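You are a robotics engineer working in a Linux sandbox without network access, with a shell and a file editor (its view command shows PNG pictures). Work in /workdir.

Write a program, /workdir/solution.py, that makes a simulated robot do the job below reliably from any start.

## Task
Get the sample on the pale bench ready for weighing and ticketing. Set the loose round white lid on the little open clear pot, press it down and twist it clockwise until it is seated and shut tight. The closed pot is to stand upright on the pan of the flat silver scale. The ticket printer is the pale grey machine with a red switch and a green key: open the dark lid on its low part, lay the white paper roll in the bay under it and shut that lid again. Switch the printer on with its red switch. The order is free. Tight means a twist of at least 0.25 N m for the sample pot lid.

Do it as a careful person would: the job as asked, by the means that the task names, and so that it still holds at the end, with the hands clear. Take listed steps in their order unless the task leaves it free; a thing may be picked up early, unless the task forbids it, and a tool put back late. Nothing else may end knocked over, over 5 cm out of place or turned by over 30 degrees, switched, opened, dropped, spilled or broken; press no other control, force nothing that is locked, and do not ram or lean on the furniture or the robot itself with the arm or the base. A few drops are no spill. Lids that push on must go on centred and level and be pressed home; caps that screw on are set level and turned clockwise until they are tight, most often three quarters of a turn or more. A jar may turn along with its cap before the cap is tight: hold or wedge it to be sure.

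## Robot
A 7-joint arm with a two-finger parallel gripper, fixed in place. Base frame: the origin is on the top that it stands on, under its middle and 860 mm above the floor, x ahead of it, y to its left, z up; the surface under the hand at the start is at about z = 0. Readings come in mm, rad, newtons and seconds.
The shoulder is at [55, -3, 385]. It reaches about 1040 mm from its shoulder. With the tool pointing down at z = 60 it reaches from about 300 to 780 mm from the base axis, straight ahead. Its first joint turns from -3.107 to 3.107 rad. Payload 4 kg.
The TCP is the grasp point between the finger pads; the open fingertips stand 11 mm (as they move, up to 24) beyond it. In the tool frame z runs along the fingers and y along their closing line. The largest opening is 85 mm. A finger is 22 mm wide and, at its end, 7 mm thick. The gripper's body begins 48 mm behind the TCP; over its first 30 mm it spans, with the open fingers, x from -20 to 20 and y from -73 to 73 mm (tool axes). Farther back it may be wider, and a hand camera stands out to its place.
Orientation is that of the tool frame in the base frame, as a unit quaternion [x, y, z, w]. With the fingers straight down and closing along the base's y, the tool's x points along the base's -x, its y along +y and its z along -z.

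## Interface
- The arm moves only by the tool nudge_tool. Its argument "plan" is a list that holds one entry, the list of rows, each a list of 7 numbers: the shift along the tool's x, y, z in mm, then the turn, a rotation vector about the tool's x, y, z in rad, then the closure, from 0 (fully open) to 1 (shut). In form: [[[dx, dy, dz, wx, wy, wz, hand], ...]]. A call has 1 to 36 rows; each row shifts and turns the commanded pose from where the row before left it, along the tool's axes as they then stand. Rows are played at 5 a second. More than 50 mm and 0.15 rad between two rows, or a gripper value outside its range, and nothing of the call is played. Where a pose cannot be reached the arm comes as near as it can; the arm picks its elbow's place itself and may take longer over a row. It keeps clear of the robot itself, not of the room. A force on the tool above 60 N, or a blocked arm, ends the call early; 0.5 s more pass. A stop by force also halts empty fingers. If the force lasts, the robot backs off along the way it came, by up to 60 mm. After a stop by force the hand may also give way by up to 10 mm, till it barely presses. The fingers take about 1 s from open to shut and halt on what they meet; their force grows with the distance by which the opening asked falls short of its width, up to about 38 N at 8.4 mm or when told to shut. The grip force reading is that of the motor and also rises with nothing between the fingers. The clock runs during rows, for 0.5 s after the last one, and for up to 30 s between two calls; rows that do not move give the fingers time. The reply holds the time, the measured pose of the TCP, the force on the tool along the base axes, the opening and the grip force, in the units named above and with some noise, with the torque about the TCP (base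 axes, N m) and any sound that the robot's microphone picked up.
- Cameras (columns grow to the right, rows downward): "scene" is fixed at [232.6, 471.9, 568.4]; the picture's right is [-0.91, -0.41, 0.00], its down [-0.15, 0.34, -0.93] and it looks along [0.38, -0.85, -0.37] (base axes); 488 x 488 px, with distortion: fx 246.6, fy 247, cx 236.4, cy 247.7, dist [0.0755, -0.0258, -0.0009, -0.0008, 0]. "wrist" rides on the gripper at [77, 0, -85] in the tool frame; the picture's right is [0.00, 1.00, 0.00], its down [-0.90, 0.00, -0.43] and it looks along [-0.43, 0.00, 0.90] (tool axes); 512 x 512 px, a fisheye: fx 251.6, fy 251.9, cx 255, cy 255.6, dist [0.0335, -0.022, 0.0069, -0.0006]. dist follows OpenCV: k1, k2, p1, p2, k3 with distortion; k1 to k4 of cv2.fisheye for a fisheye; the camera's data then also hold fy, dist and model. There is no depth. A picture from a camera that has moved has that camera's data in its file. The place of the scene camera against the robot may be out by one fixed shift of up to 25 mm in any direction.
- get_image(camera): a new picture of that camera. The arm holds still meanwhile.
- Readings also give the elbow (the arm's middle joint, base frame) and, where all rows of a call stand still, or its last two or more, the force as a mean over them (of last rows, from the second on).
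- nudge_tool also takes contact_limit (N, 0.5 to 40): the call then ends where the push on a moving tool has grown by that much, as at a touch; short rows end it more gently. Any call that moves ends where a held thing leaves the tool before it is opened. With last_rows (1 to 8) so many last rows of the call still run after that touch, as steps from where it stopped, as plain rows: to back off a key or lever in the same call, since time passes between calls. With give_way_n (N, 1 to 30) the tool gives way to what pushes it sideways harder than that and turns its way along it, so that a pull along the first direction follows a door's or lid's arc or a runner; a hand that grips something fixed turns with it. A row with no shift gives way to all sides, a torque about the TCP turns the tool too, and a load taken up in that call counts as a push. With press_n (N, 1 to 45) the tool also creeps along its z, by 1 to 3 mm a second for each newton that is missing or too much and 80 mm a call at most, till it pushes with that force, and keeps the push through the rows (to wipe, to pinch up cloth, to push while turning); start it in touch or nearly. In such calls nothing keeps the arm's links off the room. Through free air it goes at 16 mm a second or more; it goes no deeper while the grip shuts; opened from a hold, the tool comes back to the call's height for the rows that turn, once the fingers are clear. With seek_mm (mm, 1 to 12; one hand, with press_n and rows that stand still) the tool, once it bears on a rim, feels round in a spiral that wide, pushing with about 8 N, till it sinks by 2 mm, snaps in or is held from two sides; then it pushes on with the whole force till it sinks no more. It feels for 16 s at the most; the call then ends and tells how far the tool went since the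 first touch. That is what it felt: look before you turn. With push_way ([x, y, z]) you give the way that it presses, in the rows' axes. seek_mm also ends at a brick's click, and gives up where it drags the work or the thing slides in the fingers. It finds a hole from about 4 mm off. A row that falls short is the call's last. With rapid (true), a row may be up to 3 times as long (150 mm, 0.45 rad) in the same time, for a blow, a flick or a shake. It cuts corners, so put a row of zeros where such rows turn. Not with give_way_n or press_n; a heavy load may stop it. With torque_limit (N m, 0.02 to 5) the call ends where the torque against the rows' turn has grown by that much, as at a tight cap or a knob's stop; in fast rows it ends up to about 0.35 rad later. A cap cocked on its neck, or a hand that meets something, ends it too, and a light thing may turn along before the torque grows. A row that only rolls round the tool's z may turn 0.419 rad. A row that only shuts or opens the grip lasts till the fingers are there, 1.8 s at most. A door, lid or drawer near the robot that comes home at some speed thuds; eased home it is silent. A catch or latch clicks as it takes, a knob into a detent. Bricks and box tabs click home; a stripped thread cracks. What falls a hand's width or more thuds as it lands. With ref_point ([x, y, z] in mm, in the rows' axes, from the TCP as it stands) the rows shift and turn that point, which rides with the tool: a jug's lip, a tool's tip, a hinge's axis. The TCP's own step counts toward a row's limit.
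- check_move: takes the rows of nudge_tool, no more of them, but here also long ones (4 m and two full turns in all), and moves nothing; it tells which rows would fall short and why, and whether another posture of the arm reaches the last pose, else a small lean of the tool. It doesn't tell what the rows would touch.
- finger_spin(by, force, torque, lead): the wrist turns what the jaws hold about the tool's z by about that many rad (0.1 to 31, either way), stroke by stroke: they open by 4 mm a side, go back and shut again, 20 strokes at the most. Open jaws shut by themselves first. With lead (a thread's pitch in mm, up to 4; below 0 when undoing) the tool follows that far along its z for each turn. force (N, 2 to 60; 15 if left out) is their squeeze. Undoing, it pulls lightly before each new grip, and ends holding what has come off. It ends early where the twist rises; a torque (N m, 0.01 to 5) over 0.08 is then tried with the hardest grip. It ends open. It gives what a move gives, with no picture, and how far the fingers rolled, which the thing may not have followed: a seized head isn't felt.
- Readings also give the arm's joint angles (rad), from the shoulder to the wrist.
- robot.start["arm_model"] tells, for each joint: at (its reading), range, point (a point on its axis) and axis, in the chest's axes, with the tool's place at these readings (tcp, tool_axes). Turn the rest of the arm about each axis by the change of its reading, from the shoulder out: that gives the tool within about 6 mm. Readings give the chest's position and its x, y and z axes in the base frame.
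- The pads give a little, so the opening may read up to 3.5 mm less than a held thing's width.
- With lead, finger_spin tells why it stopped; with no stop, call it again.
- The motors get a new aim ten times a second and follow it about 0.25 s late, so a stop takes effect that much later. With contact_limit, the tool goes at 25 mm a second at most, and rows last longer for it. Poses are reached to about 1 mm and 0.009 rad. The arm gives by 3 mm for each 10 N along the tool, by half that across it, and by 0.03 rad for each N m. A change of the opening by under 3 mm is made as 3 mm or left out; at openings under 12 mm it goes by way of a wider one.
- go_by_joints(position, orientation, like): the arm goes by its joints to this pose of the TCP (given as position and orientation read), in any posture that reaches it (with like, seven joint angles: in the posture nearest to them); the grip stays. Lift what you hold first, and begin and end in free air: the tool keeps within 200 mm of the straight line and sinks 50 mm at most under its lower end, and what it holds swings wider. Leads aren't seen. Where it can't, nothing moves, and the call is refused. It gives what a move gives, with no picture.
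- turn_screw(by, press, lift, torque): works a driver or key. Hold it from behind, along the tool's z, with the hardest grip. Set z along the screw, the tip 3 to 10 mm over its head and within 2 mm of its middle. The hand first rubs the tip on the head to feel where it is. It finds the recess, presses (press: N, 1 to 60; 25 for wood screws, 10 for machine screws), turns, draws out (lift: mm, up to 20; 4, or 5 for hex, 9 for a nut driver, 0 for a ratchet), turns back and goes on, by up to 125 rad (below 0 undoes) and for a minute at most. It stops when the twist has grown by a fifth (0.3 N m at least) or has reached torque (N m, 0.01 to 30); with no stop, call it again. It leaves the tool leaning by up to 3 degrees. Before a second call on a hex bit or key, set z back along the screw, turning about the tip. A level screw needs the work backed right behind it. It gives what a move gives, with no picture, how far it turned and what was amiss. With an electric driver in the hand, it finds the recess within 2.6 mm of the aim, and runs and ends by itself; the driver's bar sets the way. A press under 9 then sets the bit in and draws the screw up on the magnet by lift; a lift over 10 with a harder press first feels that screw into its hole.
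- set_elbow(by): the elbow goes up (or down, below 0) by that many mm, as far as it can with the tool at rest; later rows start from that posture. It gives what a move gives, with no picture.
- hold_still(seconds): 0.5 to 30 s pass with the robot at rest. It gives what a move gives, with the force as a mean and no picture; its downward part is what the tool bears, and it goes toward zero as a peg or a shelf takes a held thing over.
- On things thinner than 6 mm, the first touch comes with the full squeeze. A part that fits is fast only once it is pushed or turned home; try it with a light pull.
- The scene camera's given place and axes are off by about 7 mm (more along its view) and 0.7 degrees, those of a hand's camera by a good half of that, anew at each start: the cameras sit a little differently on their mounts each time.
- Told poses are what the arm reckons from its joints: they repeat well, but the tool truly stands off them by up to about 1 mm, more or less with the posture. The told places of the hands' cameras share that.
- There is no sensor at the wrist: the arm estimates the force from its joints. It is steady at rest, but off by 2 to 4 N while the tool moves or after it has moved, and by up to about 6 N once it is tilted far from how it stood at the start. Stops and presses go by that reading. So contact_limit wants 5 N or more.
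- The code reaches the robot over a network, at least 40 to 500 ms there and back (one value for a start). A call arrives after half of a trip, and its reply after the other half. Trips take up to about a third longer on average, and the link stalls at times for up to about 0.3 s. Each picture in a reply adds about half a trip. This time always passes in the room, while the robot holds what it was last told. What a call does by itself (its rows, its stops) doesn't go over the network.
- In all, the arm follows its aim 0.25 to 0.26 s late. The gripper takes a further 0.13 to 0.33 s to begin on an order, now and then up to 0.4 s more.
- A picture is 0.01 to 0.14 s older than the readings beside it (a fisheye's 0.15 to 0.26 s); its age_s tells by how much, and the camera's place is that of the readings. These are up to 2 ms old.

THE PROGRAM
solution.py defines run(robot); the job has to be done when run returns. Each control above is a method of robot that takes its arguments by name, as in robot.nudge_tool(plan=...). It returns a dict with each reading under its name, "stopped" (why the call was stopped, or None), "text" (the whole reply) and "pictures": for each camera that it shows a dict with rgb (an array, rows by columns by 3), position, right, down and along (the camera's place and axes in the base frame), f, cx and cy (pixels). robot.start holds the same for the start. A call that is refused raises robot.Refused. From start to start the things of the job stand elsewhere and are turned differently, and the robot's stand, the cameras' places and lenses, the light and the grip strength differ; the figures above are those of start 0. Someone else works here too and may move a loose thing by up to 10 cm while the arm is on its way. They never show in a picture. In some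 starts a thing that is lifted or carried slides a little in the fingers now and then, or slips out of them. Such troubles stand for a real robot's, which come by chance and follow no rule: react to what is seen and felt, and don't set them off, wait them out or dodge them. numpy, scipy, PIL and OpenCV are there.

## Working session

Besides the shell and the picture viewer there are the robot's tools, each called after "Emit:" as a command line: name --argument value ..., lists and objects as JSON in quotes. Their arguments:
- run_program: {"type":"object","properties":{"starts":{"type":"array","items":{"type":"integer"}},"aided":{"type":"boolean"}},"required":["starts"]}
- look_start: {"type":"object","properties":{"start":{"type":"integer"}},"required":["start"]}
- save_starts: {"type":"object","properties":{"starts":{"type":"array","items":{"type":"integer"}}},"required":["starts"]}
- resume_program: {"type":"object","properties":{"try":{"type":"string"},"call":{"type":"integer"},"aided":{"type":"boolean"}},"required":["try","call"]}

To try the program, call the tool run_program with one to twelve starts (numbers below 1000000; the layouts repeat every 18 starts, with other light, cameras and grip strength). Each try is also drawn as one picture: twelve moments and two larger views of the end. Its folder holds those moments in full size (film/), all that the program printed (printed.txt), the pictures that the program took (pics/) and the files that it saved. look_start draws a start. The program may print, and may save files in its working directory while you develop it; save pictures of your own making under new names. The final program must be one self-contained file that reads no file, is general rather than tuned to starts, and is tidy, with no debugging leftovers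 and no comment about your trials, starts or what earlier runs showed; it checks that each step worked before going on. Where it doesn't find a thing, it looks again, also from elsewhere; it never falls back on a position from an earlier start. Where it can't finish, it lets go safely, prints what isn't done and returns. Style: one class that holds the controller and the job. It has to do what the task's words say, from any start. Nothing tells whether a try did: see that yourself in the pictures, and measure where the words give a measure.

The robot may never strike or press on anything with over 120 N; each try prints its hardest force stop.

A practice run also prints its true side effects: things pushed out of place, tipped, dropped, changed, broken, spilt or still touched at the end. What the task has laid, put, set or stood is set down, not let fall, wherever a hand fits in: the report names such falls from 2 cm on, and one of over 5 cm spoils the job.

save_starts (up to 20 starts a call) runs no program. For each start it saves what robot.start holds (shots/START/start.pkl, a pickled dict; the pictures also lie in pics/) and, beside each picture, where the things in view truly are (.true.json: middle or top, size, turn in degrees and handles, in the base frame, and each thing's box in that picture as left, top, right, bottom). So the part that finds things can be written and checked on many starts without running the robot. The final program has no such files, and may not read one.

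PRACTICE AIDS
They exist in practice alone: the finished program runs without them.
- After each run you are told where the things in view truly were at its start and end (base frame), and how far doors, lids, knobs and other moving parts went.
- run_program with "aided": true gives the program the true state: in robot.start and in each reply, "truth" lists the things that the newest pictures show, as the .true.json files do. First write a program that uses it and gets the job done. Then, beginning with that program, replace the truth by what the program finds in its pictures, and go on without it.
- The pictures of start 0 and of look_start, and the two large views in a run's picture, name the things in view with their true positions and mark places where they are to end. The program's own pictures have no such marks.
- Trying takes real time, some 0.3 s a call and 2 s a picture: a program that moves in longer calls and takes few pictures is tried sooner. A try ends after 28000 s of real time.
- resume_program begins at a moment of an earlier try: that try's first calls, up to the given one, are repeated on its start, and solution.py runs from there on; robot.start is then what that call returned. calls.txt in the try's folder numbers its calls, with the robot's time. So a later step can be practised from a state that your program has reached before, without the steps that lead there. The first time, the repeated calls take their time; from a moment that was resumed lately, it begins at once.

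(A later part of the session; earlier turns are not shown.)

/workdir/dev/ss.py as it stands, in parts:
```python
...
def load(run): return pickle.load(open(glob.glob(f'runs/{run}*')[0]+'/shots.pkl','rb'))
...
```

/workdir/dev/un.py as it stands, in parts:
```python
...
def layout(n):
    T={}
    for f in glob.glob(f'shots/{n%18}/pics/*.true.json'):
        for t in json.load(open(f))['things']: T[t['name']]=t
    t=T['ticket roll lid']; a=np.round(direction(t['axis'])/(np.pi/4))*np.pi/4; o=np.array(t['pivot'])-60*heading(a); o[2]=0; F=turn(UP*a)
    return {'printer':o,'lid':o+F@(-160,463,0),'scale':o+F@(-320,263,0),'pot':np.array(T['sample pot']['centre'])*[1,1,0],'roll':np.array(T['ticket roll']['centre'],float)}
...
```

View /workdir/dev/s.png

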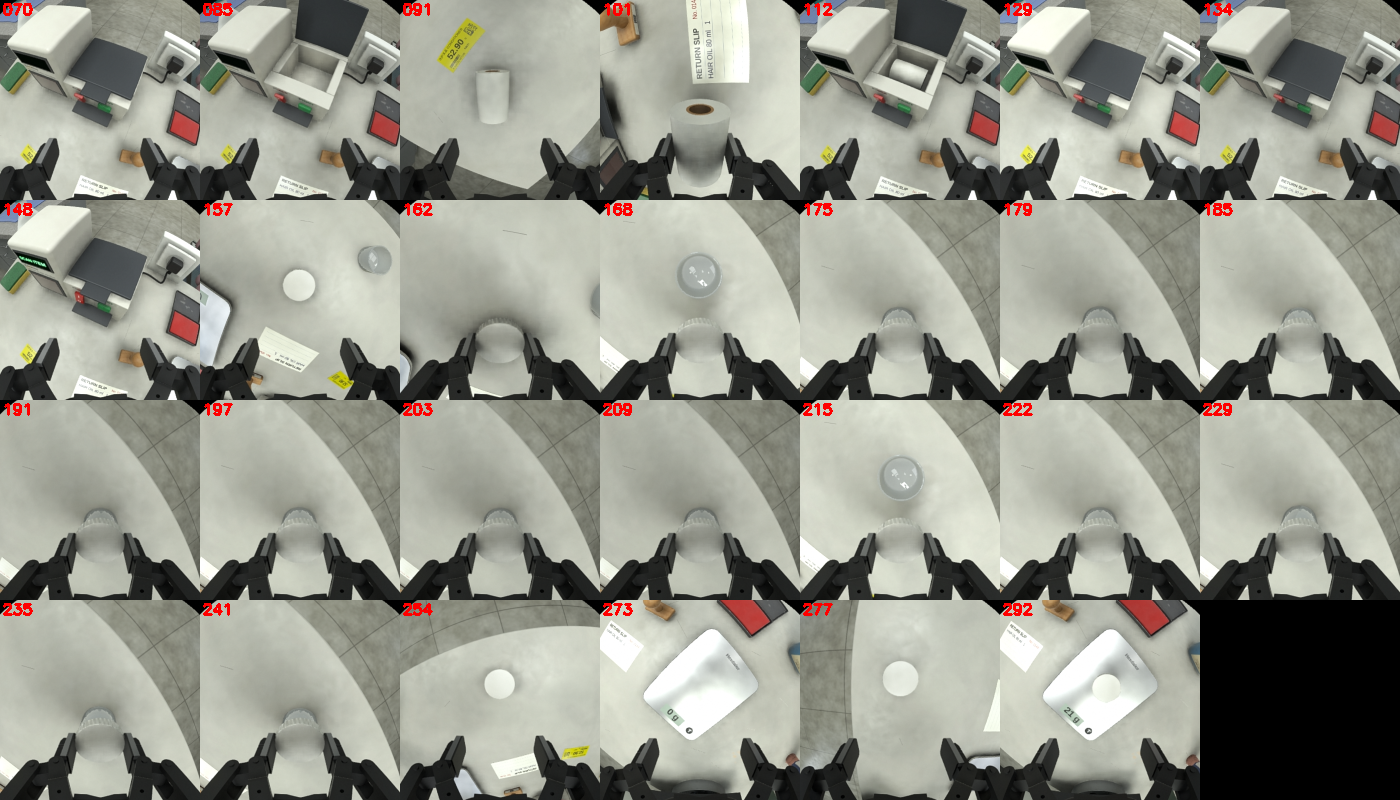

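```bash
cd /workdir && cat > dev/_t.py <<'E'
exec(open('dev/un.py').read())
runs=[r for r in sorted(os.listdir('runs')) if r[:3] in('051','056','059','060')]
for r in runs:
    n=int(r.split('start')[1]); L=layout(n); out=[]
    for p in sorted(glob.glob(f'runs/{r}/pics/*_wrist.png'))[12:]:
        j=json.load(open(p[:-4]+'.json')); R=np.array([j['right'],j['down'],j['along']]).T
        C=np.array([[0,1,0],[-.9026,0,-.4305],[-.4305,0,.9026]]).T
        A=R@C.T; tcp=np.array(j['position'])-A@[77,0,-85]
        if A[2,2]<-.95 and 45<tcp[2]<68 and np.linalg.norm((tcp-L['pot'])[:2])<30: out.append(np.r_[((tcp-L['pot'])*[1,1,0]@A)[:2],tcp[2]].round(1).tolist())
    print(n,n%18,len(out),out if len(out)>1 else out[:1])
E
python3 dev/_t.py
```

```text
200 2 0 []
201 3 0 []
202 4 0 []
203 5 1 [[0.2, 0.4, 56.7]]
204 6 11 [[0.8, 0.2, 63.3], [-0.4, 1.4, 63.9], [1.8, 0.3, 63.1], [-0.3, -1.0, 63.0], [1.1, 0.6, 63.8], [0.9, -1.4, 62.9], [-1.2, -0.4, 63.6], [0.2, -2.1, 62.5], [-1.0, -0.7, 63.8], [0.0, -1.3, 63.1], [-0.6, -2.1, 59.0]]
205 7 0 []
206 8 1 [[-1.7, 1.3, 57.2]]
207 9 0 []
208 10 0 []
209 11 2 [[-0.1, -0.5, 62.1], [-0.2, 0.9, 57.8]]
210 12 1 [[0.2, 1.2, 56.3]]
211 13 0 []
212 14 1 [[-0.9, 0.3, 57.1]]
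213 15 2 [[0.2, 0.1, 62.4], [-1.0, 0.2, 57.9]]
214 16 0 []
215 17 0 []
216 0 0 []
217 1 1 [[-0.6, 0.1, 57.1]]
218 2 1 [[-1.3, -0.9, 57.4]]
219 3 0 []
220 4 0 []
221 5 1 [[0.7, -0.2, 56.9]]
222 6 1 [[0.6, -0.3, 57.1]]
223 7 0 []
224 8 1 [[-1.6, -0.2, 59.6]]
225 9 0 []
226 10 0 []
227 11 2 [[-1.0, -0.5, 62.7], [-0.9, 1.0, 57.7]]
228 12 1 [[1.5, -1.1, 58.1]]
229 13 0 []
230 14 1 [[-0.0, 0.2, 57.5]]
231 15 1 [[-1.0, 1.2, 57.0]]
232 16 1 [[0.2, -1.4, 57.1]]
233 17 0 []
234 0 0 []
235 1 2 [[-0.6, 1.4, 62.8], [-0.7, 1.2, 57.2]]
236 2 0 []
237 3 0 []
238 4 0 []
239 5 3 [[-1.7, 0.6, 62.6], [-1.6, 2.0, 63.6], [-0.1, 0.8, 57.8]]
240 6 3 [[-0.2, 0.1, 62.0], [-0.6, 0.9, 61.9], [0.8, 0.7, 57.0]]
241 7 0 []
242 8 11 [[-1.3, 1.3, 63.4], [-2.1, 0.2, 63.3], [-1.0, 1.6, 63.4], [-0.4, -0.1, 63.0], [-1.8, 1.7, 63.1], [-0.7, 0.3, 63.2], [-1.0, -1.0, 63.2], [-1.9, 1.3, 62.3], [-4.0, 1.3, 62.8], [-1.9, 1.7, 63.6], [-1.6, 0.4, 57.9]]
243 9 0 []
244 10 0 []
245 11 1 [[0.1, -0.6, 57.2]]
246 12 1 [[0.3, -0.2, 56.9]]
247 13 0 []
```

```bash
cd /workdir && cmp solution.py dev/final_v3.py && echo "identical to the tested version"; python3 -m py_compile solution.py && echo compiles; grep -n "open(\|truth\|pickle\|imwrite\|imread\|sleep\|print(" solution.py; grep -c "^class " solution.py; grep -n "#" solution.py
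```

```text
identical to the tested version
compiles
754:            print(f"While backing off: {trouble}.")
1070:                print(f"Setback: {trouble}.")
1082:        print("Not done: " + "; ".join(undone) + "." if undone else "The job is done.")
1
500:    # ------------------------------------------------------------------ moving
645:    # ------------------------------------------------------------------ looking
713:    # ------------------------------------------------------------------ handling
778:    # ------------------------------------------------------------------ the printer
937:    # ------------------------------------------------------------------ the pot
```

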